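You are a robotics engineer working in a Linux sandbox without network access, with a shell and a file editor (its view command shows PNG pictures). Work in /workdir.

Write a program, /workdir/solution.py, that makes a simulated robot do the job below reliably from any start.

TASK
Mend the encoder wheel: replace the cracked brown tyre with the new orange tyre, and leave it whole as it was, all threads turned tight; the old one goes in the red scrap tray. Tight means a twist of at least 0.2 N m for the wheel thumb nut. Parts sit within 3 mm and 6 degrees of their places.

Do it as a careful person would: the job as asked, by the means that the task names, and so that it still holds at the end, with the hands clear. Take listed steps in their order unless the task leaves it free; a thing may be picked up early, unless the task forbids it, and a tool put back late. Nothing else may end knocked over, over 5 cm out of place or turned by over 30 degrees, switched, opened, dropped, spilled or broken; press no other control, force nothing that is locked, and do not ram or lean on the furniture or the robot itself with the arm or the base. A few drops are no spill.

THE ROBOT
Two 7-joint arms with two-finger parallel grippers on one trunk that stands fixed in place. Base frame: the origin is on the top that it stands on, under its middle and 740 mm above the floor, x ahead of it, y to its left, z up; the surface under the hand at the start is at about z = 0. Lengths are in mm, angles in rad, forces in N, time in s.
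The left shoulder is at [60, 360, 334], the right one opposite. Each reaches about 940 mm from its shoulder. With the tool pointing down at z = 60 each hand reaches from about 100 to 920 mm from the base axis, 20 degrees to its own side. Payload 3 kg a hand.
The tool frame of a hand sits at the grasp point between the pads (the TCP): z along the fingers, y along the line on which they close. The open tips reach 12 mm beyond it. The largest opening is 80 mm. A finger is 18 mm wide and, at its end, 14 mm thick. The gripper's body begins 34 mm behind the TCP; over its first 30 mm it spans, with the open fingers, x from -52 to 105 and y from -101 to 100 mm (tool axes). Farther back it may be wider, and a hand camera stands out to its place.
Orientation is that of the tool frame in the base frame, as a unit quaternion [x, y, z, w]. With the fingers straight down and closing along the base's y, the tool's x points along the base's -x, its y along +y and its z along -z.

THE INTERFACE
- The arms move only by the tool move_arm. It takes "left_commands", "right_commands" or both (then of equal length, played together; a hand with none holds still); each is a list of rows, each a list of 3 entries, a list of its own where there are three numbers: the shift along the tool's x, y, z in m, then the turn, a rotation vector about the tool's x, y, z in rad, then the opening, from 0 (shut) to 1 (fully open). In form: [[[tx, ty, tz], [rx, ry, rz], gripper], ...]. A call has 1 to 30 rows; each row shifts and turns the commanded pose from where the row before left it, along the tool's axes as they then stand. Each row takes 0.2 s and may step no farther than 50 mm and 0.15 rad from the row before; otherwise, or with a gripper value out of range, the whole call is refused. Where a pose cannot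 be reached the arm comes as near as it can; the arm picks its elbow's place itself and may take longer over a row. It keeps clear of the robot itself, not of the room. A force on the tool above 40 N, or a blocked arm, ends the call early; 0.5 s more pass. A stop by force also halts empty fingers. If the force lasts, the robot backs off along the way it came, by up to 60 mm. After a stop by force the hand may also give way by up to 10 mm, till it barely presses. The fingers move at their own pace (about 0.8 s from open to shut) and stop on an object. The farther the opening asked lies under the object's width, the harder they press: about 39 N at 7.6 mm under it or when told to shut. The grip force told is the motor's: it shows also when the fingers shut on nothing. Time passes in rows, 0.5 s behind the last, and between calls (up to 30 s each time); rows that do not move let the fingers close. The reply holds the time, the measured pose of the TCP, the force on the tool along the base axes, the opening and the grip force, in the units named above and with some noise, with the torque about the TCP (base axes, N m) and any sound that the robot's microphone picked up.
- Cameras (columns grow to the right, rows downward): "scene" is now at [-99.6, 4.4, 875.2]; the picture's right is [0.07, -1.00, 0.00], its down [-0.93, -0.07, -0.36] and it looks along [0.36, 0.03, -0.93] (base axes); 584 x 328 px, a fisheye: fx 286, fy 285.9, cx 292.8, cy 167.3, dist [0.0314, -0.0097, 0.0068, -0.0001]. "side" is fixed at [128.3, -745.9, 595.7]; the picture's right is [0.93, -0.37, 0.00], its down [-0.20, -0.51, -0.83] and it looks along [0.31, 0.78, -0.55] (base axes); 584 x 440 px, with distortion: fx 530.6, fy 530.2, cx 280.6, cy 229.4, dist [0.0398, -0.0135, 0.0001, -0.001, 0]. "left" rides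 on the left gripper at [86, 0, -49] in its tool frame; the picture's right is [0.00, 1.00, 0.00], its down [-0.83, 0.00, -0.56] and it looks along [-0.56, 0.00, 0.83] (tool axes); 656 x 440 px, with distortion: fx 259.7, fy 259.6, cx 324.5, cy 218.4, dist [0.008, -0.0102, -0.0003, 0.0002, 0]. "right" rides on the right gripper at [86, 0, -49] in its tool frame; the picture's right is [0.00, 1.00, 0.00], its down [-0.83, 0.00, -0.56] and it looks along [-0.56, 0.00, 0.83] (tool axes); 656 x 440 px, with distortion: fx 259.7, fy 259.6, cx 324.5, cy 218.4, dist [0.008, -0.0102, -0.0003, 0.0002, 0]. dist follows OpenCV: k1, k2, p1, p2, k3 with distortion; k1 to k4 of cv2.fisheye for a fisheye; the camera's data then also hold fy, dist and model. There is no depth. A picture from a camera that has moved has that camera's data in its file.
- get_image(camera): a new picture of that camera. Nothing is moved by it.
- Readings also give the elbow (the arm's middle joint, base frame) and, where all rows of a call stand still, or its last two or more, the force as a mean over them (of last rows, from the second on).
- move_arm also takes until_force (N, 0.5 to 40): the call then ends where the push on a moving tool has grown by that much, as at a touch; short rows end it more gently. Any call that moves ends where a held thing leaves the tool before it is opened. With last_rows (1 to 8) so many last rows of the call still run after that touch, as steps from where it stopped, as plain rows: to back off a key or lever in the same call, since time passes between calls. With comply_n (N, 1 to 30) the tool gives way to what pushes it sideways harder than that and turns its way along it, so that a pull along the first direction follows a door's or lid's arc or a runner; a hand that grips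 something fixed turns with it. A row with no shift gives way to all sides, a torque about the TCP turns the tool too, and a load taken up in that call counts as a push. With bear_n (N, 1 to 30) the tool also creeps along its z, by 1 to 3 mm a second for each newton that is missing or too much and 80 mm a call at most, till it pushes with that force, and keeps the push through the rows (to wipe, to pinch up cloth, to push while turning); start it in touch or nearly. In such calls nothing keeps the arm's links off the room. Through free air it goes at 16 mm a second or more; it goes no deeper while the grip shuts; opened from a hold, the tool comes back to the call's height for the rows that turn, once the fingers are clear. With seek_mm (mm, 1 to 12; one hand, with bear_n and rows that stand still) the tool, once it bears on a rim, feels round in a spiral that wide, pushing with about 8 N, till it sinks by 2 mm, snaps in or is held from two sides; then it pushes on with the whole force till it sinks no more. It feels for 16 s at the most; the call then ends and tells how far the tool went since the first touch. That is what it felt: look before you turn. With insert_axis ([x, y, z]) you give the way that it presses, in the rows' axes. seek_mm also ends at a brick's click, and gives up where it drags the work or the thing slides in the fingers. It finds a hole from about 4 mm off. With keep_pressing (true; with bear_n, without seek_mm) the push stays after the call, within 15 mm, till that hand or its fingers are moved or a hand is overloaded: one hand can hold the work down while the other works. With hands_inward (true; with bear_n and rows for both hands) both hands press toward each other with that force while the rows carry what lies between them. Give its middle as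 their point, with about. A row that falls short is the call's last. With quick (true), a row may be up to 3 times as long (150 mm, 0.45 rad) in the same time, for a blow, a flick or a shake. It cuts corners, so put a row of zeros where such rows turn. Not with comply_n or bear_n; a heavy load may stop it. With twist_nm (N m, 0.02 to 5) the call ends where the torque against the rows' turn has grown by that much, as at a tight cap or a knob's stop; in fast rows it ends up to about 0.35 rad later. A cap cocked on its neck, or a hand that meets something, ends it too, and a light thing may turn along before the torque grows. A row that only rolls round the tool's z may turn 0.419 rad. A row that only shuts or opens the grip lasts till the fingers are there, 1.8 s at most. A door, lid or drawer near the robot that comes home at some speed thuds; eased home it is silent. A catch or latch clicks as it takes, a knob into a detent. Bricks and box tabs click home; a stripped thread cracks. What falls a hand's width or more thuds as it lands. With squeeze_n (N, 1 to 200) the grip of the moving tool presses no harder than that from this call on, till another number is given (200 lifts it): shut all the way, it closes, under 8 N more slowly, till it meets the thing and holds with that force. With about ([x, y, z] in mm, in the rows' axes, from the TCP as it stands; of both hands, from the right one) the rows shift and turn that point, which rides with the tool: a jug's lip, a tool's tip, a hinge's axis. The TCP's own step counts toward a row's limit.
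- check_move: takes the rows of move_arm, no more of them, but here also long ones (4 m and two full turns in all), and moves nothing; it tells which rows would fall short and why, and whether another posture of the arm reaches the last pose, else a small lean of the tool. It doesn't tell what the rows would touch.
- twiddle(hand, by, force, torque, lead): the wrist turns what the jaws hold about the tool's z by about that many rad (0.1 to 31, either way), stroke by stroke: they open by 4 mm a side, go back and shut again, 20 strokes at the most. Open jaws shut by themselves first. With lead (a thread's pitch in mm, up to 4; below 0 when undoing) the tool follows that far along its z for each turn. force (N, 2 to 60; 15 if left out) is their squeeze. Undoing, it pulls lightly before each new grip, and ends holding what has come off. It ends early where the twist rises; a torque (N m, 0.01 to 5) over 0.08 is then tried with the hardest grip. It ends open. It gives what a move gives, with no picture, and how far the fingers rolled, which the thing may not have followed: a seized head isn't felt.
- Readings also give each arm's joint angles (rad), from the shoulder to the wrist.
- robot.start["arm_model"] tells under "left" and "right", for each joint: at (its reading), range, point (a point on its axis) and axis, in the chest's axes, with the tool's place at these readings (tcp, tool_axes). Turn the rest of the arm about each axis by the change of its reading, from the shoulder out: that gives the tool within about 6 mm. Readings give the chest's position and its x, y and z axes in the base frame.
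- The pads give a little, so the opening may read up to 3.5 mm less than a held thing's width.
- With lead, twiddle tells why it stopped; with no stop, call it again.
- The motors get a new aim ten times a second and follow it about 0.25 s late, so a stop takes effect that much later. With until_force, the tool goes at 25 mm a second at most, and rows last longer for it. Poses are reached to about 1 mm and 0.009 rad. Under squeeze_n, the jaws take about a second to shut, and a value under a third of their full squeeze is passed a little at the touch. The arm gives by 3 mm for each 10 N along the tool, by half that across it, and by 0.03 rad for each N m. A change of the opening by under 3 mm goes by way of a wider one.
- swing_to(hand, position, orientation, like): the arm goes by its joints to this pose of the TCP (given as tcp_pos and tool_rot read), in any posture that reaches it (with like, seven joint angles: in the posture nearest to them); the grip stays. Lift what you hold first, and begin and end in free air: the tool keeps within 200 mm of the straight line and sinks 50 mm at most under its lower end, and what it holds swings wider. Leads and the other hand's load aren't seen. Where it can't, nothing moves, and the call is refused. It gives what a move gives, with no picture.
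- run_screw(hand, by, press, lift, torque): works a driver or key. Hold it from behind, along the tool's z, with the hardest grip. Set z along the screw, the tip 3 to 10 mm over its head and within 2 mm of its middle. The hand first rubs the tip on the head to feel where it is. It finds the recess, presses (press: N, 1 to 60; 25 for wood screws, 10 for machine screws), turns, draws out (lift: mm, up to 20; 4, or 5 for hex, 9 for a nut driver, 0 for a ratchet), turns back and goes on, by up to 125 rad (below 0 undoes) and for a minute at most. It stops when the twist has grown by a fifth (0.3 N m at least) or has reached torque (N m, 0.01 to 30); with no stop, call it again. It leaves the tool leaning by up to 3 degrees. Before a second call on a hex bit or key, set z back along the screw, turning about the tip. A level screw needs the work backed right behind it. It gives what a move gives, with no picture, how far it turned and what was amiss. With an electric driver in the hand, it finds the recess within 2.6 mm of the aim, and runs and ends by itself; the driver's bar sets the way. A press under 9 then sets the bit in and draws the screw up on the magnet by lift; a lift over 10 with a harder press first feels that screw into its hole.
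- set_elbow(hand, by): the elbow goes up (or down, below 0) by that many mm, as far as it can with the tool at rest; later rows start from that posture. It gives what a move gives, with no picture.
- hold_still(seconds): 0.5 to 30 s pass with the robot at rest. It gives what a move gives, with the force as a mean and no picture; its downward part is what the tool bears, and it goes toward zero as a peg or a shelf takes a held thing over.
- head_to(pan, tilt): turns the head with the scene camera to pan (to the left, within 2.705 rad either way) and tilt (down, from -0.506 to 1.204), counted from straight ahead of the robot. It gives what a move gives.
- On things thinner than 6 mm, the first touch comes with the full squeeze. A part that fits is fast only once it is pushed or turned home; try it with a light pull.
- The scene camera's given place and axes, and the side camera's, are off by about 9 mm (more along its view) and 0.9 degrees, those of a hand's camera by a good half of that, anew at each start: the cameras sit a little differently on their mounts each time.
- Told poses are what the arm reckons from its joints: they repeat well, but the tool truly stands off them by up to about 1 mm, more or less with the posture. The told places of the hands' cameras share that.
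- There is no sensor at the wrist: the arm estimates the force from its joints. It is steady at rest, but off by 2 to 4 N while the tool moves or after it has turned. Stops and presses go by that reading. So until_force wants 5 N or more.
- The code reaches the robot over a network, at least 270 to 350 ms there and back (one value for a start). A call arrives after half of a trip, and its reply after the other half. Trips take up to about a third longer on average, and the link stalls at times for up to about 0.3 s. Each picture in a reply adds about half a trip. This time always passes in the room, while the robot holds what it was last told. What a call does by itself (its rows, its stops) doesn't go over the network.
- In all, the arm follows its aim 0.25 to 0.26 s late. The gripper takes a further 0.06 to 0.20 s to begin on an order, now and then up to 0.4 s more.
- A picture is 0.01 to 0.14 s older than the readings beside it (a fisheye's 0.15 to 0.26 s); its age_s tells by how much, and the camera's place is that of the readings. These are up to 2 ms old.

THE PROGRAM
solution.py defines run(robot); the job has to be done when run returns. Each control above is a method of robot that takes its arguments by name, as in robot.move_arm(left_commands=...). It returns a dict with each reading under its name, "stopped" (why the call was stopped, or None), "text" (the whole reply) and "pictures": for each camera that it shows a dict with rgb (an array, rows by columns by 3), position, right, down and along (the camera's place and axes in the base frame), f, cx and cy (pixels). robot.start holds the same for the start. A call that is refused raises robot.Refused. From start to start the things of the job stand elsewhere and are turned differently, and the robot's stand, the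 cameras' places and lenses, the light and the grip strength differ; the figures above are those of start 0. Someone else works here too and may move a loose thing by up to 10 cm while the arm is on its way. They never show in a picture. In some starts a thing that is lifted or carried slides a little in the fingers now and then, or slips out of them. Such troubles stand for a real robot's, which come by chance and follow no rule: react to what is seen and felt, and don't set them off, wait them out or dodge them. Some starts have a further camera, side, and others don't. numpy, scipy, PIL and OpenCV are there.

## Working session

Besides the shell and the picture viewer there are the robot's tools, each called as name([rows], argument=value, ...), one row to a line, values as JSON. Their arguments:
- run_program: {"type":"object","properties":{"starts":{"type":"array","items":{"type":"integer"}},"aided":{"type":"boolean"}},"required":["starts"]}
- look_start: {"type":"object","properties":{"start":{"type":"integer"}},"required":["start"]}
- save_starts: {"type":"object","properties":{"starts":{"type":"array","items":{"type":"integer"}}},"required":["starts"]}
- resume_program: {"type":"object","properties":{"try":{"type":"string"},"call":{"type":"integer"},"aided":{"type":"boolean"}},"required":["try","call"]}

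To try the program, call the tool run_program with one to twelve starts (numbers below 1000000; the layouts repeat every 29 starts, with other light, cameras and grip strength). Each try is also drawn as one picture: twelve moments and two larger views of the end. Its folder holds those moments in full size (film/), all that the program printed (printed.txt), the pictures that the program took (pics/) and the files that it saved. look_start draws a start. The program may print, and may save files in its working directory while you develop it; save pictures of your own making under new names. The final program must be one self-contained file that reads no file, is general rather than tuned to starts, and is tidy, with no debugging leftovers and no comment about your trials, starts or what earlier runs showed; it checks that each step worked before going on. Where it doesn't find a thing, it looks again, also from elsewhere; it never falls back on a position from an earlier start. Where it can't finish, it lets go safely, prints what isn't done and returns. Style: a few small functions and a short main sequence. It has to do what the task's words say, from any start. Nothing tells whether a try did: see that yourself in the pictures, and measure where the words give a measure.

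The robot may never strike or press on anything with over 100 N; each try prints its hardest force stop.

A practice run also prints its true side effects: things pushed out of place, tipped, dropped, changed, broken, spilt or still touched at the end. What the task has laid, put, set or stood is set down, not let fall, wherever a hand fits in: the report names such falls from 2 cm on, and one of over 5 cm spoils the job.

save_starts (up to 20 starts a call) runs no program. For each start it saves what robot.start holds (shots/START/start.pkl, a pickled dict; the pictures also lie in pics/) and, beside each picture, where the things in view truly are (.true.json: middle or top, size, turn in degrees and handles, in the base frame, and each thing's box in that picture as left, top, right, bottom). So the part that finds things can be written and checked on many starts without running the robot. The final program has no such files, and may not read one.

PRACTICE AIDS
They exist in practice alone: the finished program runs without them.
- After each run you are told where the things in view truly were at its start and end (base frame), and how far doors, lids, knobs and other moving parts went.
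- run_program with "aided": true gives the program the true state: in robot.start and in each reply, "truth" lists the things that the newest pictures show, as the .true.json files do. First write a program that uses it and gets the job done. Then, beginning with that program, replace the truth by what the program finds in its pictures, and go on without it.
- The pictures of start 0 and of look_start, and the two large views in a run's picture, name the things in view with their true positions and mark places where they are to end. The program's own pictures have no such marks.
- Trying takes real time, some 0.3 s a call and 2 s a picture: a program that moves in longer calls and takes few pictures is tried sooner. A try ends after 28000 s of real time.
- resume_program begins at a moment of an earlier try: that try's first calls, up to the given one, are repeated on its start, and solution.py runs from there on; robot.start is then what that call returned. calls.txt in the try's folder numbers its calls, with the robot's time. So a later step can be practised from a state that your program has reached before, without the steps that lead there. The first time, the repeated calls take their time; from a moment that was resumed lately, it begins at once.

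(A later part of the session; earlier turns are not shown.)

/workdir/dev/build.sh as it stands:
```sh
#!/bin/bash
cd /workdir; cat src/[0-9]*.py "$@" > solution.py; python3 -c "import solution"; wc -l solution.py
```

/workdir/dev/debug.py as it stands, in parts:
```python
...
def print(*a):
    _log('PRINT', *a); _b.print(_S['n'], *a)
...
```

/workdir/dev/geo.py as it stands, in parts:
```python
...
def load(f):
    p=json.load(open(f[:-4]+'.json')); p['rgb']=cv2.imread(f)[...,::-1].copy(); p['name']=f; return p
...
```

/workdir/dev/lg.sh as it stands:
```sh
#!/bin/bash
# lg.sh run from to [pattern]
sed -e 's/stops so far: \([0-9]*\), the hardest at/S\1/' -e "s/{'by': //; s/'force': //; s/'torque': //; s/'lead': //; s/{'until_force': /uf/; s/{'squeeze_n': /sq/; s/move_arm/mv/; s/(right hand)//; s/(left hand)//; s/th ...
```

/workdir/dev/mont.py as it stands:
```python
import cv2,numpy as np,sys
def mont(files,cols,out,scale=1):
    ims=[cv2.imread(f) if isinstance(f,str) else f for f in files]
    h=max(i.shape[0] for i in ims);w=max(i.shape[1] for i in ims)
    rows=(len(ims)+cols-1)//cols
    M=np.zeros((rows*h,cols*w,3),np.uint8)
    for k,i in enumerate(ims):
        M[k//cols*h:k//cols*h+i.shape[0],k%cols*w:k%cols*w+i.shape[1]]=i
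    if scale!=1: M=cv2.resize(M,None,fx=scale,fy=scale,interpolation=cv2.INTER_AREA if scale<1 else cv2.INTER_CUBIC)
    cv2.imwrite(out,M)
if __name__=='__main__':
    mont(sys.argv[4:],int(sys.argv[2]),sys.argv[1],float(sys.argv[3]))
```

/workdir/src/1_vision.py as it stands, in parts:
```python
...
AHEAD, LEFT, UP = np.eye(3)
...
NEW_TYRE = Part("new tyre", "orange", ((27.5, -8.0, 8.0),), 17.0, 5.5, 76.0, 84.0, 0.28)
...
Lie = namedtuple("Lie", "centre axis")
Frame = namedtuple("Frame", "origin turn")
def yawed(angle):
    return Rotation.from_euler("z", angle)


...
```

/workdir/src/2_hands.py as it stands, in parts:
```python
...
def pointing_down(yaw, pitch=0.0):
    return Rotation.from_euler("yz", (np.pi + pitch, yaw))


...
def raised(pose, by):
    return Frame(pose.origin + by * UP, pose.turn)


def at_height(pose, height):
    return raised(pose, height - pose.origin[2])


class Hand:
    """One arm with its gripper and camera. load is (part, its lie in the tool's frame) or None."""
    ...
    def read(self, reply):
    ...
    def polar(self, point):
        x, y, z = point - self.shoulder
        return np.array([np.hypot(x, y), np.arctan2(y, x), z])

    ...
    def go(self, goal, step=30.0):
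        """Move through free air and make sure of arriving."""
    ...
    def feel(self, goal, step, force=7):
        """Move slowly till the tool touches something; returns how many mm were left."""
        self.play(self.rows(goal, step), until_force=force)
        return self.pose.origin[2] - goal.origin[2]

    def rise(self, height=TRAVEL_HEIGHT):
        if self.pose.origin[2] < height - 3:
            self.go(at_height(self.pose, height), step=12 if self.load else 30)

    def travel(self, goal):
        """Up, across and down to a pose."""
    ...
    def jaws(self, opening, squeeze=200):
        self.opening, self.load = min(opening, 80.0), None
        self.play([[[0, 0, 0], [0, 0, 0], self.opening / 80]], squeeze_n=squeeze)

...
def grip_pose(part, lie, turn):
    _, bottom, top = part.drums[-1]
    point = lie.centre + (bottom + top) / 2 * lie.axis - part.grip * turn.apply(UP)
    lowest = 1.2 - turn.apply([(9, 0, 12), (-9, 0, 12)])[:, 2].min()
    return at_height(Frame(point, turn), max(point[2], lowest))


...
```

run_program(starts=[17,26,1,28], aided=true)

```text
start 17: the program ran to its end; ended at 10 s after 6 calls; force stops 0; side effects: none; picture: runs/017_start17/film.png
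truly, at the start (base frame, mm): new orange tyre middle [135.0, 250.0, 8.0], turned -122.0 degrees; blue side plate middle [270.0, -50.0, 91.0], turned -90.0 degrees; wheel thumb nut middle [270.0, -50.0, 105.0], turned -90.0 degrees; cracked brown tyre middle [270.0, -50.0, 76.0], turned -90.0 degrees; scrap top [320.0, -285.0, 4.0], turned -90.0 degrees; leaflet middle [573.0, 20.0, 133.0], turned -93.0 degrees; red scrap tray middle [320.0, -285.0, 14.0], turned -90.0 degrees; core tube middle [365.0, -565.0, 26.0], turned -90.0 degrees; smooth black tyre middle [385.0, 150.0, 8.0], turned -90.0 degrees; plunger needle middle [295.0, -560.0, 29.0], turned -90.0 degrees
truly, at the end (base frame, mm): new orange tyre middle [135.0, 250.0, 8.0], turned -122.0 degrees; blue side plate middle [270.0, -50.0, 91.0], turned -90.0 degrees; wheel thumb nut middle [270.0, -50.0, 105.0], turned -90.0 degrees; cracked brown tyre middle [270.0, -50.0, 76.0], turned -90.0 degrees; scrap top [320.0, -285.0, 4.0], turned -90.0 degrees; leaflet middle [573.0, 20.0, 133.0], turned -93.0 degrees; red scrap tray middle [320.0, -285.0, 14.0], turned -90.0 degrees; core tube middle [365.0, -565.0, 26.0], turned -90.0 degrees; smooth black tyre middle [385.0, 150.0, 8.0], turned -90.0 degrees; plunger needle middle [295.0, -560.0, 29.0], turned -90.0 degrees

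start 26: the program ran to its end; ended at 10 s after 6 calls; force stops 0; side effects: none; picture: runs/017_start26/film.png
truly, at the start (base frame, mm): new orange tyre middle [152.0, 264.0, 8.0], turned -99.0 degrees; blue side plate middle [170.0, 50.0, 91.0], turned -90.0 degrees; wheel thumb nut middle [170.0, 50.0, 105.0], turned -90.0 degrees; cracked brown tyre middle [170.0, 50.0, 76.0], turned -90.0 degrees; scrap top [220.0, -185.0, 4.0], turned -90.0 degrees; leaflet middle [483.0, 49.0, 133.0], turned -91.0 degrees; red scrap tray middle [220.0, -185.0, 14.0], turned -90.0 degrees; smooth black tyre middle [285.0, 250.0, 8.0], turned -90.0 degrees
truly, at the end (base frame, mm): new orange tyre middle [152.0, 264.0, 8.0], turned -99.0 degrees; blue side plate middle [170.0, 50.0, 91.0], turned -90.0 degrees; wheel thumb nut middle [170.0, 50.0, 105.0], turned -90.0 degrees; cracked brown tyre middle [170.0, 50.0, 76.0], turned -90.0 degrees; scrap top [220.0, -185.0, 4.0], turned -90.0 degrees; leaflet middle [483.0, 49.0, 133.0], turned -91.0 degrees; red scrap tray middle [220.0, -185.0, 14.0], turned -90.0 degrees; smooth black tyre middle [285.0, 250.0, 8.0], turned -90.0 degrees

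start 1: the program ran to its end; ended at 10 s after 6 calls; force stops 0; side effects: none; picture: runs/017_start1/film.png
truly, at the start (base frame, mm): new orange tyre middle [270.0, 131.0, 8.0], turned -165.0 degrees; blue side plate middle [270.0, -150.0, 91.0], turned -90.0 degrees; wheel thumb nut middle [270.0, -150.0, 105.0], turned -90.0 degrees; cracked brown tyre middle [270.0, -150.0, 76.0], turned -90.0 degrees; scrap top [374.0, -74.0, 4.0], turned -91.0 degrees; leaflet middle [548.0, -183.0, 133.0], turned -90.0 degrees; smooth black tyre middle [385.0, 50.0, 8.0], turned -90.0 degrees; red scrap tray middle [374.0, -74.0, 14.0], turned -91.0 degrees
truly, at the end (base frame, mm): new orange tyre middle [270.0, 131.0, 8.0], turned -165.0 degrees; blue side plate middle [270.0, -150.0, 91.0], turned -90.0 degrees; wheel thumb nut middle [270.0, -150.0, 105.0], turned -90.0 degrees; cracked brown tyre middle [270.0, -150.0, 76.0], turned -90.0 degrees; scrap top [374.0, -74.0, 4.0], turned -91.0 degrees; leaflet middle [548.0, -183.0, 133.0], turned -90.0 degrees; smooth black tyre middle [385.0, 50.0, 8.0], turned -90.0 degrees; red scrap tray middle [374.0, -74.0, 14.0], turned -91.0 degrees

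start 28: the program ran to its end; ended at 10 s after 6 calls; force stops 0; side effects: none; picture: runs/017_start28/film.png
truly, at the start (base frame, mm): new orange tyre middle [220.0, 338.0, 8.0], turned 117.0 degrees; blue side plate middle [270.0, 150.0, 91.0], turned -90.0 degrees; wheel thumb nut middle [270.0, 150.0, 105.0], turned -90.0 degrees; cracked brown tyre middle [270.0, 150.0, 76.0], turned -90.0 degrees; scrap top [320.0, -85.0, 4.0], turned -90.0 degrees; leaflet middle [560.0, 88.0, 133.0], turned -92.0 degrees; red scrap tray middle [320.0, -85.0, 14.0], turned -90.0 degrees; smooth black tyre middle [385.0, 350.0, 8.0], turned -90.0 degrees
truly, at the end (base frame, mm): new orange tyre middle [220.0, 338.0, 8.0], turned 117.0 degrees; blue side plate middle [270.0, 150.0, 91.0], turned -90.0 degrees; wheel thumb nut middle [270.0, 150.0, 105.0], turned -90.0 degrees; cracked brown tyre middle [270.0, 150.0, 76.0], turned -90.0 degrees; scrap top [320.0, -85.0, 4.0], turned -90.0 degrees; leaflet middle [560.0, 88.0, 133.0], turned -92.0 degrees; red scrap tray middle [320.0, -85.0, 14.0], turned -90.0 degrees; smooth black tyre middle [385.0, 350.0, 8.0], turned -90.0 degrees
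```

```bash
cd /workdir; F=""; for s in 17 26 1 28; do F="$F $(ls runs/017_start$s/pics/*scene.png | tail -2)"; done; echo $F; python3 dev/mont.py dev/a.png 2 1 $F
```

```text
runs/017_start17/pics/003_scene.png runs/017_start17/pics/007_scene.png runs/017_start26/pics/003_scene.png runs/017_start26/pics/007_scene.png runs/017_start1/pics/003_scene.png runs/017_start1/pics/007_scene.png runs/017_start28/pics/003_scene.png runs/017_start28/pics/007_scene.png
```

View /workdir/dev/a.png

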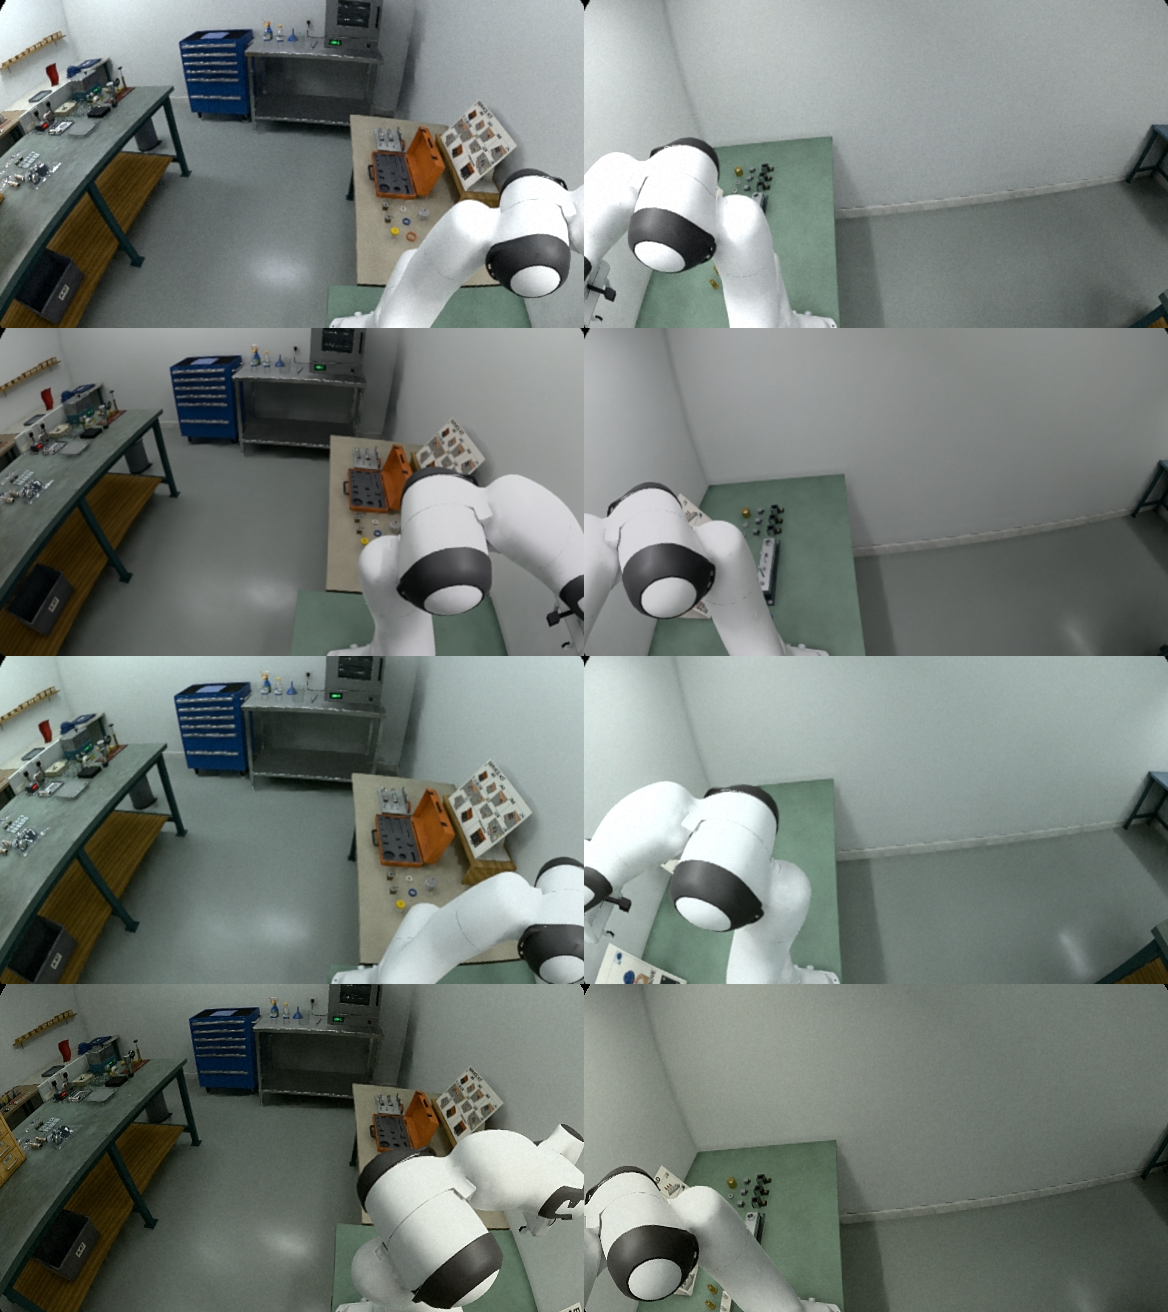

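```bash
cd /workdir; python3 - <<'E'
import json,numpy as np,cv2
np.set_printoptions(suppress=True,precision=2)
def ray(run,n,u,v):
    c=json.load(open(f'runs/{run}/pics/{n}_scene.json'))
    K=np.array([[c['f'],0,c['cx']],[0,c['fy'],c['cy']],[0,0,1]])
    x,y=cv2.fisheye.undistortPoints(np.array([[[u,v]]],float),K,np.array(c['dist']))[0,0]
    d=x*np.array(c['right'])+y*np.array(c['down'])+np.array(c['along'])
    return np.array(c['position']),d/np.linalg.norm(d)
for name,(u,v) in dict(top=(530,171),bottom=(495,208),riser=(468,250),edge=(380,306),far=(487,104)).items():
    o,d=ray('017_start1','003',u,v)
    print(name,o,d,'x=450',o+d*(450-o[0])/d[0],'x=600',o+d*(600-o[0])/d[0],'z=0',o-d*o[2]/d[2])
o,d=ray('017_start1','007',710-584,787-656); print('corner',o-d*o[2]/d[2])
o,d=ray('017_start26','007',708-584,485-328); print('corner',o-d*o[2]/d[2])
o,d=ray('017_start28','007',696-584,1152-984); print('corner',o-d*o[2]/d[2])
E
python3 - <<'E'
import pickle
for s in range(29):
    d=pickle.load(open(f'/workdir/shots/{s}/start.pkl','rb')); print(s,d['left_tcp_pos'],d['right_tcp_pos'],end=' | ' if s%2==0 else '\n')
E
```

```text
top [-172.2   93.8  914.7] [ 0.65  0.61 -0.45] x=450 [450.   669.76 485.52] x=600 [600.   808.61 382.05] z=0 [1153.88 1321.33    0.  ]
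bottom [-172.2   93.8  914.7] [ 0.57  0.57 -0.59] x=450 [450.   719.22 274.34] x=600 [600.   870.   119.96] z=0 [716.56 987.16   0.  ]
riser [-172.2   93.8  914.7] [ 0.5   0.5  -0.71] x=450 [450.   710.74  34.81] x=600 [ 600.    859.47 -177.31] z=0 [474.62 735.14   0.  ]
edge [-172.2   93.8  914.7] [ 0.24  0.38 -0.89] x=450 [  450.    1094.96 -1410.32] x=600 [  600.    1336.32 -1970.84] z=0 [ 72.58 487.67   0.  ]
far [-172.2   93.8  914.7] [ 0.52  0.78 -0.34] x=450 [ 450.   1034.63  508.93] x=600 [ 600.   1261.44  411.1 ] z=0 [1230.37 2214.62    0.  ]
corner [  751.39 -1684.78     0.  ]
corner [  653.17 -1391.38     0.  ]
corner [  702.62 -1301.26     0.  ]
0 [553.4, 79.5, 319.8] [458.6, -315.2, 307.9] | 1 [623.0, 36.8, 329.3] [466.3, -406.7, 388.6]
2 [487.6, 462.3, 320.1] [484.5, -28.9, 297.5] | 3 [456.6, 492.2, 343.0] [555.3, -70.7, 317.0]
4 [478.8, 77.4, 382.0] [500.6, -261.8, 303.7] | 5 [539.6, 394.9, 311.7] [551.6, -94.8, 301.7]
6 [564.9, 392.5, 302.7] [589.9, -160.5, 300.9] | 7 [635.2, 198.5, 324.9] [520.0, -417.6, 382.3]
8 [413.4, 434.1, 394.6] [485.2, 14.2, 321.0] | 9 [587.2, 48.2, 336.8] [421.6, -300.7, 294.0]
10 [523.9, 149.7, 351.3] [494.6, -289.5, 354.6] | 11 [537.8, 107.5, 382.5] [594.8, -359.7, 334.9]
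12 [484.2, 34.3, 297.9] [444.9, -378.1, 381.1] | 13 [534.3, 227.4, 334.0] [527.6, -180.1, 376.6]
14 [607.1, 245.7, 320.5] [509.5, -209.8, 342.3] | 15 [495.8, 282.4, 355.9] [566.3, -170.9, 325.7]
16 [536.2, 378.2, 318.1] [472.9, -108.8, 382.0] | 17 [598.8, 129.6, 396.7] [537.3, -315.4, 324.0]
18 [484.7, 244.2, 367.8] [573.2, -211.9, 307.2] | 19 [581.4, 285.1, 323.6] [626.0, -252.8, 293.4]
20 [610.7, 261.3, 305.6] [469.2, -295.3, 334.3] | 21 [518.9, 335.1, 367.0] [532.6, -172.5, 304.5]
22 [517.7, 258.8, 366.9] [492.2, -159.8, 320.0] | 23 [560.0, 271.3, 333.5] [567.9, -256.4, 301.4]
24 [536.6, 441.6, 359.2] [466.4, -133.2, 376.2] | 25 [515.0, 162.1, 300.9] [508.0, -236.0, 364.3]
26 [474.5, 316.6, 380.1] [476.9, -88.5, 325.7] | 27 [558.1, 305.7, 293.6] [541.5, -140.9, 319.3]
28 [373.0, 530.2, 382.7] [484.9, 12.8, 323.7] | 
```

```bash
cd /workdir; cat > dev/e12.py <<'E'


import time as _t, re
def run(robot):
    np.set_printoptions(suppress=True, precision=2, linewidth=200)
    R, L = Hand(robot, "right"), Hand(robot, "left")
    def park(h):
        for r, b in ((380, h.polar(h.pose.origin)[1]), (380, 1.2*h.sign), (500, 2.0*h.sign)):
            h.travel(Frame(h.shoulder + yawed(b).apply([r, 0, 500]), pointing_down(b)))
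        h.read(robot.set_elbow(hand=h.side, by=300))
    park(L); R.park()
    R.travel(Frame(np.array([250., 60, 200]), pointing_down(0)))
    R.read(robot.set_elbow(hand='right', by=300))
    def code(t):
        if 'every row' in t: return '  ok  '
        r=re.search(r'short: row ([\d, ]+)',t)[1].strip()[0]
        why='B' if 'body' in t else 'A' if 'other arm' in t else 'J'+re.search(r'joint (\d)',t)[1] if 'joint' in t else '?'
        alt='+' if 'another posture' in t else '-'
        d=re.search(r'short by (\d+)',t)
        return ('%s%s%s%s'%(r,why,alt,d[1] if d else '')).ljust(6)
    def long_rows(hand, *goals):
        rows, pose = [], hand.pose
        for g in goals:
            rows.append([(pose.turn.inv().apply(g.origin - pose.origin) / 1000).tolist(), (pose.turn.inv() * g.turn).as_rotvec().tolist(), 0.9]); pose = g
        return rows
    def table(h, xy, pitches, yaws):
        print(h.side, xy); print('      ', ' '.join(str(y).ljust(6) for y in yaws))
        for pitch in pitches:
            line = []
            for yaw in np.radians(yaws):
                g = grip_pose(NEW_TYRE, Lie(np.array([*xy, 8.]), UP), pointing_down(yaw, pitch))
                back = Frame(g.origin + 30*UP - 60*g.turn.apply(UP), g.turn)
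                line.append(code(robot.check_move(**{h.side+'_commands': long_rows(h, back, raised(g, 30), g)})['text']))
            print(str(pitch).ljust(6), ' '.join(line))
    table(R, (135,250), (0, 0.2, 0.4, 0.6, 0.75, 0.9, 1.05), range(-60, 61, 15))
    table(R, (152,264), (0.6, 0.75, 0.9, 1.05), range(-60, 61, 15))
    table(R, (67,198), (0, 0.2, 0.4), range(-60, 61, 15))
    table(R, (220,338), (0, 0.2, 0.4), range(-60, 61, 15))
    R.jaws(70)
    for pitch in (0.75, 0.9, 1.05):
        g = Frame(np.array([140., 140, 60]), pointing_down(0, pitch))
        try:
            R.travel(g); R.feel(at_height(g, 5), 1.5); print('touch', pitch, R.pose.origin, R.pose.turn.apply(UP)); R.go(g)
        except Trouble as e: print(e)
    R.travel(Frame(np.array([250., 60, 200]), pointing_down(2.1)))
    R.read(robot.set_elbow(hand='right', by=300))
    table(R, (135,250), (0, -0.15, -0.3, -0.45, -0.6), range(75, 181, 15))
    table(R, (152,264), (0, -0.15, -0.3, -0.45, -0.6), range(75, 181, 15))
    table(R, (67,198), (0, -0.15, -0.3), range(75, 181, 15))
    table(R, (220,338), (0, -0.15, -0.3), range(75, 181, 15))
    for pitch in (-0.3, -0.45, -0.6):
        g = Frame(np.array([180., 140, 90]), pointing_down(3.0, pitch))
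        try:
            R.travel(g); R.feel(at_height(g, 5), 1.5); print('touch', pitch, R.pose.origin, R.pose.turn.apply(UP)); R.go(g)
        except Trouble as e: print(e)
    R.rise(); park(R)
    L.travel(Frame(np.array([300., 620, 500]), pointing_down(0)))
    L.travel(Frame(np.array([260., 80, 200]), pointing_down(-1)))
    L.read(robot.set_elbow(hand='left', by=300))
    table(L, (135,250), (0.3, 0.45, 0.6, 0.75, 0.9), range(-120, 1, 15))
E
dev/build.sh dev/e12.py
```

```text
962 solution.py
```

run_program(starts=[17], aided=true)

```text
start 17: the program ran to its end; ended at 284 s after 386 calls; force stops 0; side effects: none; picture: runs/018_start17/film.png
truly, at the start (base frame, mm): new orange tyre middle [135.0, 250.0, 8.0], turned -122.0 degrees; blue side plate middle [270.0, -50.0, 91.0], turned -90.0 degrees; wheel thumb nut middle [270.0, -50.0, 105.0], turned -90.0 degrees; cracked brown tyre middle [270.0, -50.0, 76.0], turned -90.0 degrees; scrap top [320.0, -285.0, 4.0], turned -90.0 degrees; leaflet middle [573.0, 20.0, 133.0], turned -93.0 degrees; red scrap tray middle [320.0, -285.0, 14.0], turned -90.0 degrees; core tube middle [365.0, -565.0, 26.0], turned -90.0 degrees; smooth black tyre middle [385.0, 150.0, 8.0], turned -90.0 degrees; plunger needle middle [295.0, -560.0, 29.0], turned -90.0 degrees
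truly, at the end (base frame, mm): new orange tyre middle [135.0, 250.0, 8.0], turned -122.0 degrees; blue side plate middle [270.0, -50.0, 91.0], turned -90.0 degrees; wheel thumb nut middle [270.0, -50.0, 105.0], turned -90.0 degrees; cracked brown tyre middle [270.0, -50.0, 76.0], turned -90.0 degrees; scrap top [320.0, -285.0, 4.0], turned -90.0 degrees; smooth black tyre middle [385.0, 150.0, 8.0], turned -90.0 degrees; leaflet middle [573.0, 20.0, 133.0], turned -93.0 degrees; red scrap tray middle [320.0, -285.0, 14.0], turned -90.0 degrees
2B-44  3B-31  1B-6   1B-27  1B-37  1B-45  1B-49  1A-50  1A-53 
0.4    2B-12    ok   2B-16  1B-13  1B-33  1B-46  1B-57  1A-66  1A-82 
right (220, 338)
       -60    -45    -30    -15    0      15     30     45     60    
0      1A-83  1A-85  1A-85  1A-83  1A-83  1A-83  1A-83  1A-83  1A-83 
0.2    1A-49  1A-33  1A-23  1A-35  1A-48  1A-59  1A-69  1A-76  1A-84 
0.4      ok     ok   2B-20  2B-24  2B-24  1A-51  1A-77  1A-94  1A-108
touch 0.75 [138.8 139.1  15.2] [-0.68 -0.   -0.73]
touch 0.9 [140.3 140.   14.9] [-0.78  0.   -0.63]
touch 1.05 [140.9 139.9  22.4] [-0.86  0.   -0.5 ]
right (135, 250)
       75     90     105    120    135    150    165    180   
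0      1A-51  1A-50  1A-50  1A-50  1A-50  1A-50  1A-51  1A-51 
-0.15  1B-16  2B-59  2B-59  2B-57  1A-4   1A-12  1A-21  1A-31 
-0.3   2B-59  2B-40  2B-35  2B-24  2B-30  2B-39  2B-39  1B-15 
-0.45  2B-32  2B-5   3B-10    ok     ok   2B-4   2B-21  2B-56 
-0.6   2B-25    ok     ok     ok     ok     ok   2B+16  2B-41 
right (152, 264)
       75     90     105    120    135    150    165    180   
0      1A-58  1A-57  1A-57  1A-57  1A-57  1A-57  1A-58  1A-57 
-0.15  1B-27  1A-12  1A-9   1A-9   1A-12  1A-19  1A-28  1A-35 
-0.3   1B-16  2B-40  2B-41  2B-34  2B-25  2B-36  2B-42  2B-52 
-0.45  2B-60  2B-24  2B-5     ok     ok   3B-19  2B-6   2B-31 
-0.6   2B-44  2B+19    ok     ok     ok     ok     ok   2B-25 
right (67, 198)
       75     90     105    120    135    150    165    180   
0        ok     ok     ok     ok   1B-3   1B-22  1B-34  1B-40 
-0.15    ok     ok     ok     ok     ok   1B-9   1B-25  1B-35 
-0.3     ok     ok     ok     ok     ok   2B-41  1B-17  1B-32 
right (220, 338)
       75     90     105    120    135    150    165    180   
0      1A-85  1A-85  1A-85  1A-85  1A+85  1A+85  1A+85  1A+83 
-0.15  1A-58  1A-46  1A-34  1A-6   1A+5   1A+12  1A+24  1A+35 
-0.3   1B-48  1B-36  1B-15  2B-12    ok     ok     ok   1A+20 
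touch -0.3 [179.2 139.4  14.6] [-0.29  0.04 -0.96]
touch -0.45 [183.5 140.6  15.1] [-0.43  0.06 -0.9 ]
touch -0.6 [178.9 139.1  15.3] [-0.56  0.08 -0.82]
left (135, 250)
       -120   -105   -90    -75    -60    -45    -30    -15    0     
0.3    1J2-100 1J2-88 1J2-78 1J2-71 1J2-66 1J2-66 1J2-70 1J2-80 1J2-87
0.45   1J2-73 1J2-48 1J2-21 2J2-59 2J2-47 2J2-49 2J2-62 1J4-27 1J2-47
0.6    2J2-62 2B-30  2B-14  2B-14  2B-15  2B-15  2B-14  2B-17  2B-44 
0.75   2J4-56 2B-30  2B-6   2B-6   2B-5   2B-6   2B-6   2B-15  2B-36 
0.9    1B-5   2B+22  2B+4     ok     ok     ok     ok   2B+13  2B-31
```

```bash
cd /workdir; head -22 runs/018_start17/printed.txt
```

```text
right (135, 250)
       -60    -45    -30    -15    0      15     30     45     60    
0      1A-50  1A-50  1A-48  1A-50  1A-50  1A-50  1A-50  1A-49  1A-50 
0.2    1A-17  1A-17  1A-7   1A-10  1A-31  1A-42  1A-53  1A-65  1A-75 
0.4    2B-29  2B-29  2B-29  2B-29  2B-61  1B-37  1B-52  1B-65  1A-84 
0.6    2B-16  2B-16  2B-16  2B-17  2B-44  1B-19  1B-53  1B-72  1B-89 
0.75   2B-6   2B-7   2B-9   2B-15  2B-36  2B-61  1B-49  1A-76  1A-96 
0.9      ok     ok     ok   2B+12  2B-31  2B-55  1B-35  1B-79  1A-106
1.05     ok     ok     ok   2B+10  2B+28  2B-50  1B-16  1B-76  1A-113
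right (152, 264)
       -60    -45    -30    -15    0      15     30     45     60    
0.6    2B-16  2B-16  2B-16  2B-16  2B-26  2B-54  1A-44  1B-69  1A-87 
0.75   2B-9   2B-6   2B-9   2B-9   2B-21  2B-45  1B-22  1A-76  1A-100
0.9      ok     ok     ok     ok   2B+19  2B-39  1B-6   1A-76  1A-110
1.05     ok     ok     ok     ok   2B+16  2B-35  1?-17  1B-57  1A-115
right (67, 198)
       -60    -45    -30    -15    0      15     30     45     60    
0      1B-40  1B-9   1B-30  1B-40  1B-42  1B-42  1B-42  1B-35    ok  
0.2    2B-44  3B-31  1B-6   1B-27  1B-37  1B-45  1B-49  1A-50  1A-53 
0.4    2B-12    ok   2B-16  1B-13  1B-33  1B-46  1B-57  1A-66  1A-82 
right (220, 338)
       -60    -45    -30    -15    0      15     30     45     60    
```

View /workdir/runs/018_start17/film.png

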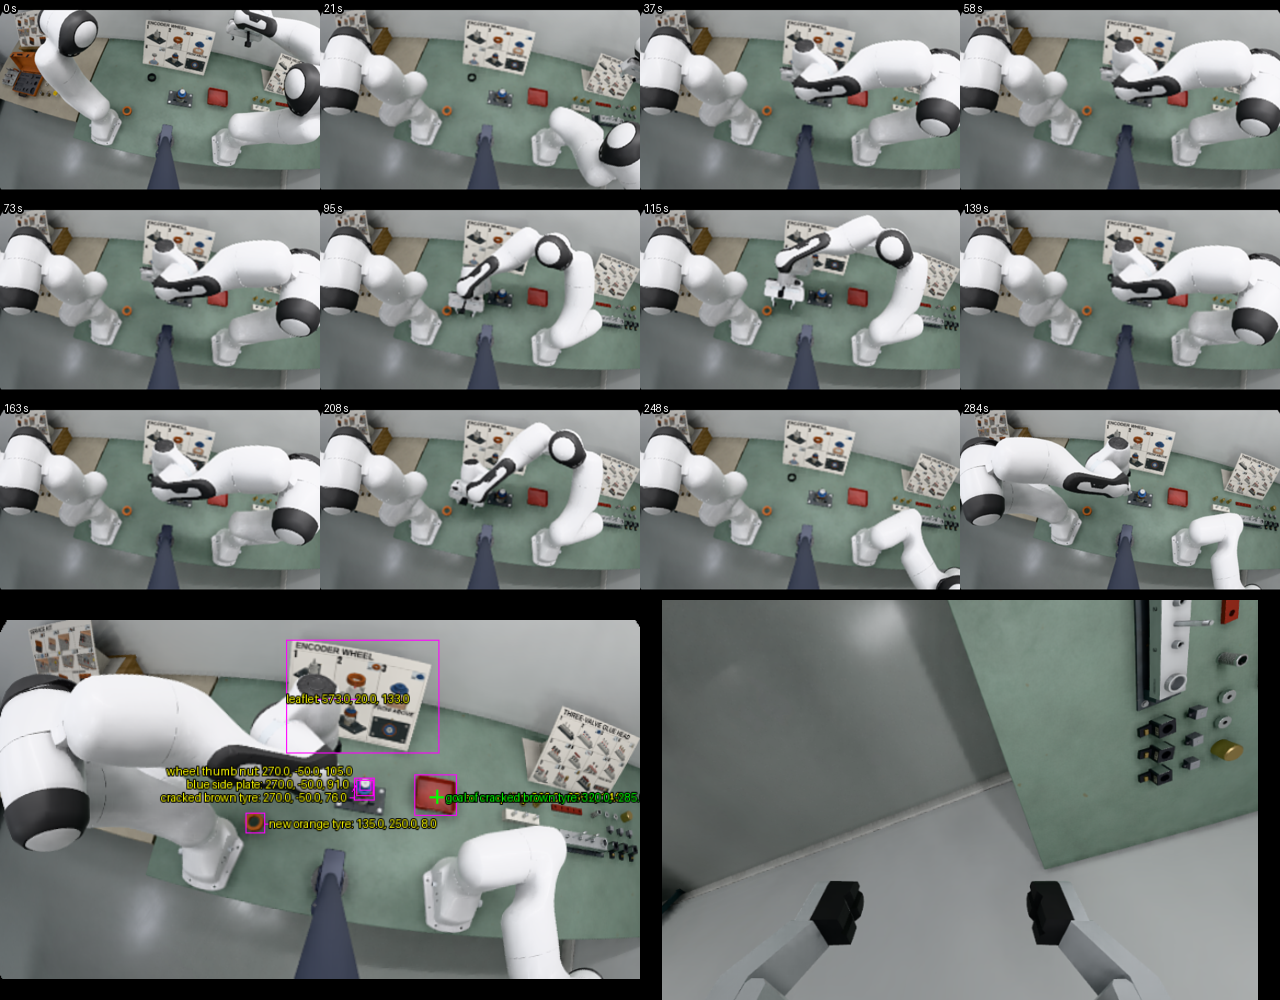

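```bash
cd /workdir; export W=200; for s in 8 10 14 17 28; do echo == $s; n=$(grep -m1 "not on the stud" runs/015_start$s/log.txt | cut -d' ' -f1); dev/lg.sh 015_start$s $((n-3)) $n; done; echo; for s in 0 8 14 17; do grep "FIT nut_gap" runs/015_start$s/log.txt | sed 's/.* q \([0-9.]*\).*/\1/' | tr '\n' ' '; echo; done
```

```text
== 8
100 216 mv r 26 {'twist_nm': 0.3} [220.4, 100, 120.1] yaw -1.96 [ 0. -0.] w 25.9 g 7.5 F [-1.8, -1.4, 2.2] Tz 0.1 j [ 0.24 0.94 2.41 0.58 -2.69]
101 217 mv r 1 sq200} [220.4, 100, 120.1] yaw -1.95 [ 0. -0.01] w 25.4 g 47.7 F [-1, -0.6, 2.5] Tz 0.13 j [ 0.24 0.95 2.41 0.59 -2.69]
102 219 mv r 6 uf12} [221.8, 100.4, 128] yaw -1.96 [0. 0.] w 25.4 g 47.6 F [-0.7, -3.8, -2.2] Tz -0.01 j [ 0.21 0.97 2.42 0.59 -2.71]
102 219 >>> nut_gap
103 219 FIT nut_gap<g thumb nut [222.19 101.41 120.78] [0. 0.] up q 0.32 TRUE [221, 101, 121] 0 83.0 err [ 1.2 0.4 -0.2]
103 219 PRINT Trouble: the thumb nut is not on the stud
103 219 >>> empty_hand
== 10
28 54 mv l 5 uf7} [269.8, -1.1, 111.8] yaw -0.00 [0. 0.] w 46.0 g 0.1 F [1.9, 0.9, -0.2] Tz -0.31 j [0.58 0.45 2.67 0.4 1.12]
28 54 >>> unscrew
28 54 >>> regrip_nut
29 55 mv l 1 sq200} [269.8, -1, 111.6] yaw 0.01 [-0. 0.] w 42.0 g 0.0 F [-0.3, 0.3, 0.1] Tz -0.28 j [0.58 0.45 2.67 0.39 1.12]
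30 58 mv l 10 [269.7, -1.2, 111.3] yaw 2.47 [0. 0.] w 42.0 g 0.0 F [0.9, 1.2, 3.4] Tz -0.04 j [ 0.17 0.83 2.67 0.4 -2.58]
30 58 >>> nut_gap
31 58 FIT nut_gap<g thumb nut [269.91 -1.09 105.98] [0. 0.] up q 0.32 TRUE [270, 0, 105] 0 -90.0 err [-0.1 -1.1 1. ]
31 58 PRINT Trouble: the thumb nut is not on the stud
31 58 >>> empty_hand
== 14
124 224 mv r 13 {'twist_nm': 0.3} [269.9, -0.2, 119.5] yaw -2.64 [-0. 0.] w 25.6 g 38.9 F [-2.2, 4, 6.9] Tz -0.29 j [ 0.31 0.71 2.68 0.41 -2.52] stopped in row 13 : the torque grew by the amount asked
125 225 mv r 1 sq200} [269.9, -0.2, 119.5] yaw -2.64 [-0. 0.] w 25.6 g 39.2 F [-2.3, 4, 7] Tz -0.3 j [ 0.31 0.71 2.68 0.41 -2.52]
126 227 mv r 6 uf12} [270.1, -0.5, 127.6] yaw -2.64 [0. 0.] w 25.6 g 38.2 F [-1.6, -1, -1.8] Tz 0.01 j [ 0.3 0.73 2.68 0.43 -2.56]
126 227 >>> nut_gap
127 227 FIT nut_gap<g thumb nut [270.14 0.09 120.72] [0. 0.] up q 0.13 TRUE [270, 0, 121] 0 42.0 err [ 0.1 0.1 -0.3]
127 227 PRINT Trouble: the thumb nut is not on the stud
127 227 >>> empty_hand
== 17
99 215 mv r 26 {'twist_nm': 0.3} [269.9, -49.7, 120.8] yaw -2.65 [-0. -0.] w 26.4 g 8.5 F [-0.3, 1, -4.3] Tz 0.13 j [ 0.64 0.35 2.81 0.39 -2.69]
100 216 mv r 1 sq200} [269.9, -49.7, 120.8] yaw -2.66 [-0.01 -0. ] w 25.7 g 44.0 F [-0.4, 1.8, -4.7] Tz 0.15 j [ 0.64 0.35 2.81 0.39 -2.69]
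101 218 mv r 6 uf12} [270, -49.8, 128.1] yaw -2.66 [-0.01 -0. ] w 25.7 g 43.3 F [-1.6, -1.1, -2.2] Tz -0.03 j [ 0.65 0.35 2.81 0.41 -2.7 ]
101 218 >>> nut_gap
102 218 FIT nut_gap<g thumb nut [269.34 -50.26 120.93] [0. 0.] up q 0.14 TRUE [270, -50, 120] 0 79.0 err [-0.7 -0.3 0.9]
102 218 PRINT Trouble: the thumb nut is not on the stud
102 218 >>> empty_hand
== 28
101 202 mv r 13 {'twist_nm': 0.3} [269.8, 150.1, 119.9] yaw -1.94 [-0. 0.] w 26.4 g 17.6 F [-1.1, 1.1, -1.1] Tz -0.17 j [ 0.25 0.93 2.18 0.73 -2.69]
102 203 mv r 1 sq200} [269.7, 150, 119.9] yaw -1.94 [-0. 0.] w 26.0 g 45.5 F [-1.2, 0.8, -1.5] Tz -0.2 j [ 0.25 0.93 2.18 0.73 -2.69]
103 205 mv r 6 uf12} [269.4, 149.8, 127.8] yaw -1.94 [-0. 0.] w 26.0 g 46.5 F [0.7, -0.2, -1.5] Tz -0.1 j [ 0.23 0.94 2.18 0.74 -2.7 ]
103 205 >>> nut_gap
104 205 FIT nut_gap<g thumb nut [269.4 149.73 121.22] [0. 0.] up q 0.28 TRUE [270, 150, 121] 0 62.0 err [-0.6 -0.3 0.2]
104 205 PRINT Trouble: the thumb nut is not on the stud
104 205 >>> empty_hand

0.54 0.56 0.56 0.57 0.58 0.57 0.58 0.57 0.59 0.58 0.58 0.59 0.58 0.59 0.58 0.58 0.63 0.50 0.47 0.42 0.44 0.44 0.45 0.46 0.42 0.43 0.43 0.42 0.41 
0.51 0.47 0.49 0.48 0.48 0.49 0.50 0.50 0.50 0.51 0.52 0.32 
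0.57 0.57 0.56 0.57 0.58 0.57 0.58 0.57 0.57 0.58 0.58 0.58 0.59 0.58 0.13 0.58 0.58 0.50 
0.54 0.56 0.56 0.57 0.58 0.58 0.58 0.58 0.57 0.58 0.57 0.14 0.56 0.08 0.55 0.18 0.53 0.58 0.08 0.53 0.57 0.08 0.55 0.53 0.42 
```

```bash
cd /workdir; export W=220; for s in 6 28; do echo == $s; n=$(grep -m1 "in the way of" runs/015_start$s/log.txt | cut -d' ' -f1); dev/lg.sh 015_start$s $((n-8)) $((n+3)); done; cat dev/fl.py
```

```text
== 6
169 319 mv l 5 [219.8, 51, 149.5] yaw -0.01 [0. 0.01] w 55.2 g 42.3 F [-0.5, -0.2, -0.9] Tz -0.27 j [0.2 1.03 2.85 0.57 0.68]
169 319 >>> scrap
169 319 POSE vantage left [ 269.33 -181.17 150. ] yaw -0.00 [ 0. 0. -1.] clear 65 strain 0 cpu 0.1
170 322 mv l 8 [269.3, -181.8, 152.1] yaw -0.00 [-0. 0.] w 55.2 g 41.9 F [-0.9, 0.8, -0.2] Tz -0.26 j [0.34 0.9 2.07 0.81 1.6 ]
171 324 mv l 1 [269.4, -181.5, 148.6] yaw -0.00 [-0. 0.] w 55.2 g 41.6 F [0, -0.2, -0.1] Tz -0.08 j [0.34 0.89 2.07 0.8 1.6 ]
172 324 TRAY (array([ 269., -185., 0.]), np.float64(-0.0)) [([270, -185, 14], -90.0)]
172 324 >>> set_down
173 324 FIT lie_in_hand<set_down old tyre [ 270.39 -181. 142.79] [-1. 0.] up q 0.33 TRUE [270, -181, 143] 0 -90.0 err [ 0.4 -0. -0.2]
173 324 POSE set_down left [ 268. -185.49 17.8 ] yaw -0.00 [ 0. 0. -1.] clear -6 strain 0 cpu 0.0
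174 327 mv l 4 [267.9, -185.8, 57.4] yaw -0.00 [ 0. -0.01] w 55.2 g 41.7 F [-0.6, -0.3, -1.6] Tz -0.22 j [0.5 0.7 2.03 0.66 1.71]
175 327 FIT lie_in_hand<set_down old tyre [ 281.62 -186.66 54.73] [15. -2.] up q 0.25 TRUE [268, -185, 52] 0 -90.0 err [13.6 -1.7 2.7]
176 330 mv l 9 uf7} [256.1, -184.4, 22.8] yaw 0.01 [0.24 0. ] w 55.2 g 41.8 F [-0.6, -0.7, -0.6] Tz 0.16 j [0.72 0.52 2.03 0.64 2.05] stopped in row 9 : touch
177 332 mv l 13 uf7} [256.6, -184.5, 22.7] yaw 0.01 [0.24 0. ] w 55.2 g 41.5 F [0.5, 1.4, 1.3] Tz 0.02 j [0.72 0.52 2.03 0.64 2.05] stopped in row 4 : touch
177 332 PRINT Trouble: something is in the way of the old tyre
177 332 >>> empty_hand
177 332 >>> put_aside
178 335 mv l 11 [256.1, -183.6, 149.7] yaw 0.01 [0.24 0. ] w 55.2 g 42.2 F [0.7, 1.5, 0.3] Tz -0.2 j [0.59 0.69 2.12 0.75 1.83]
179 337 mv l 8 [220.5, 49.9, 149.1] yaw -0.01 [ 0. -0.01] w 55.2 g 41.7 F [2.3, 0.5, 0.8] Tz 0.05 j [0.46 0.73 2.88 0.5 0.81]
180 337 >>> set_down
== 28
183 338 mv r 6 [269.6, 149.1, 100.7] yaw -0.01 [0. 0.01] w 55.2 g 47.7 F [-0.3, -1, -1.2] Tz -0.26 j [0.87 0.3 2.22 0.54 1.35]
184 340 mv r 5 [269.1, 149.2, 151.1] yaw -0.01 [0. 0.01] w 55.2 g 48.2 F [0.7, -1.8, -1.1] Tz -0.22 j [0.84 0.34 2.22 0.64 1.3 ]
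184 340 >>> scrap
184 340 POSE vantage right [314.87 -90.38 150. ] yaw -0.00 [ 0. 0. -1.] clear 184 strain 0 cpu 0.1
185 343 mv r 9 [315.4, -89.8, 151.1] yaw -0.00 [ 0. -0.] w 55.2 g 47.9 F [-0.2, 0.4, -0.1] Tz -0.08 j [0.6 0.23 2.81 0.49 0.77]
186 343 TRAY (array([319., -85., 0.]), np.float64(-0.0)) [([320, -85, 14], -90.0)]
186 343 >>> set_down
187 343 FIT lie_in_hand<set_down old tyre [313.44 -90.28 146.25] [-2. -0.] up q 0.31 TRUE [315, -90, 146] 0 -90.0 err [-1.6 -0.3 0.2]
187 343 POSE set_down right [320.98 -84.53 16.85] yaw -0.00 [ 0. 0. -1.] clear -8 strain 0 cpu 0.0
188 346 mv r 4 [320.3, -84.2, 56.9] yaw 0.01 [0. 0.] w 55.2 g 47.9 F [0.2, -0.1, 0.6] Tz 0.11 j [0.6 0.16 2.77 0.17 0.94]
189 346 FIT lie_in_hand<set_down old tyre [325.42 -84.45 60.83] [26. -1.] up q 0.28 TRUE [320, -85, 51] 0 -89.0 err [5.4 0.6 9.8]
190 349 mv r 9 uf7} [318, -84.7, 24.8] yaw -0.00 [ 0.32 -0. ] w 55.2 g 48.1 F [0.6, -1.7, -1.3] Tz -0.1 j [ 1.75 -0.87 2.8 -0.26 1.56] stopped in row 9 : touch
191 351 mv r 19 uf7} [317, -84.5, 23] yaw -0.00 [ 0.34 -0. ] w 55.2 g 47.9 F [-2.1, 0.8, 1.7] Tz 0.0 j [ 1.79 -0.88 2.8 -0.28 1.57] stopped in row 5 : touch
191 351 PRINT Trouble: something is in the way of the old tyre
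191 351 >>> empty_hand
191 351 >>> put_aside
192 354 mv r 11 [316.8, -85.7, 150.7] yaw -0.00 [ 0.34 -0. ] w 55.2 g 47.7 F [0.2, 0.8, -0.6] Tz -0.15 j [ 1.9 -1.16 2.81 0.58 1.87]
193 358 mv r 8 [269.7, 150.4, 150.1] yaw 0.00 [0. 0.] w 55.2 g 47.5 F [-0.2, 1.9, -1.1] Tz 0.04 j [ 1.7 -0.52 2.21 0.65 1. ]
194 358 >>> set_down
import sys,pickle,json,time,glob,os
sys.path.insert(0,'/workdir/dev')
for f in sorted(glob.glob('/workdir/src/[0-9]*.py')): exec(open(f).read())
from geo import load
from mont import mont
np.set_printoptions(suppress=True,precision=2,linewidth=200)
def fits(run): return pickle.load(open(f'/workdir/runs/{run}/fits.pkl','rb'))
import functools
@functools.cache
def picmap(run):
    ns=[int(l.split()[0]) for l in open(f'/workdir/runs/{run}/log.txt') if l.split()[2:3]==['pic']]
    fs=sorted([f for f in glob.glob(f'/workdir/runs/{run}/pics/*.png') if '/000_' not in f],key=lambda f:int(os.path.basename(f).split('_')[0]))
    return dict(zip(ns,fs))
def pic(run,n,cam=None): return load(picmap(run)[n])
def view(run,r):
    v=View(pic(run,r['n'],r['cam']),np.zeros(6)); v.origin=r['origin']; v.axes=r['axes']; return v
PARTS={p.name:p for p in (NUT,PLATE,OLD_TYRE,NEW_TYRE)}
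def crop(v,part,lies,size=520,dots=40):
    c=v.project(lies[0].centre); h=int(1.35*max(d[0] for d in part.drums)*v.picture['f']/((lies[0].centre-v.origin)@v.axes[:,2]))
    s=size/(2*h); M=np.array([[s,0,size/2-s*c[0]],[0,s,size/2-s*c[1]]])
    im=cv2.warpAffine(v.picture['rgb'][...,::-1].copy(),M,(size,size),flags=cv2.INTER_CUBIC)
    a=np.linspace(0,2*np.pi,dots,endpoint=False)
    for l,col in zip(lies,[(0,0,255),(0,255,255),(255,0,255)]):
        u,w=np.linalg.svd(l.axis[None])[2][1:]
        for r,z in [(d[0],d[k]) for d in part.drums for k in (1,2)]+[(part.bore,part.drums[-1][2])]:
            for p in v.project(l.centre+z*l.axis+r*(np.cos(a)[:,None]*u+np.sin(a)[:,None]*w)):
                cv2.circle(im,tuple(((M@np.r_[p,1])*8).astype(int).tolist()),9,col,-1,cv2.LINE_AA,3)
    return im
if __name__=='__main__':
    ims=[]
    for a in sys.argv[1:]:
        run,ns=a.split(':'); F=fits(run)['fits']
        for n in ns.split(','):
            r=[r for r in F if r['n']==int(n)]; r=max(r,key=lambda r:r['q']); im=crop(view(run,r),PARTS[r['part']],[Lie(*r['lie'])]); cv2.putText(im,f'{run}:{n}',(5,20),0,0.6,(0,255,255),2); ims.append(im)
    mont(ims,3,'/workdir/dev/a.png')
```

```bash
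cd /workdir; python3 dev/fl.py 015_start8:103 015_start10:31 015_start14:127,328 015_start6:175 015_start28:189
```

```text
(no output)
```

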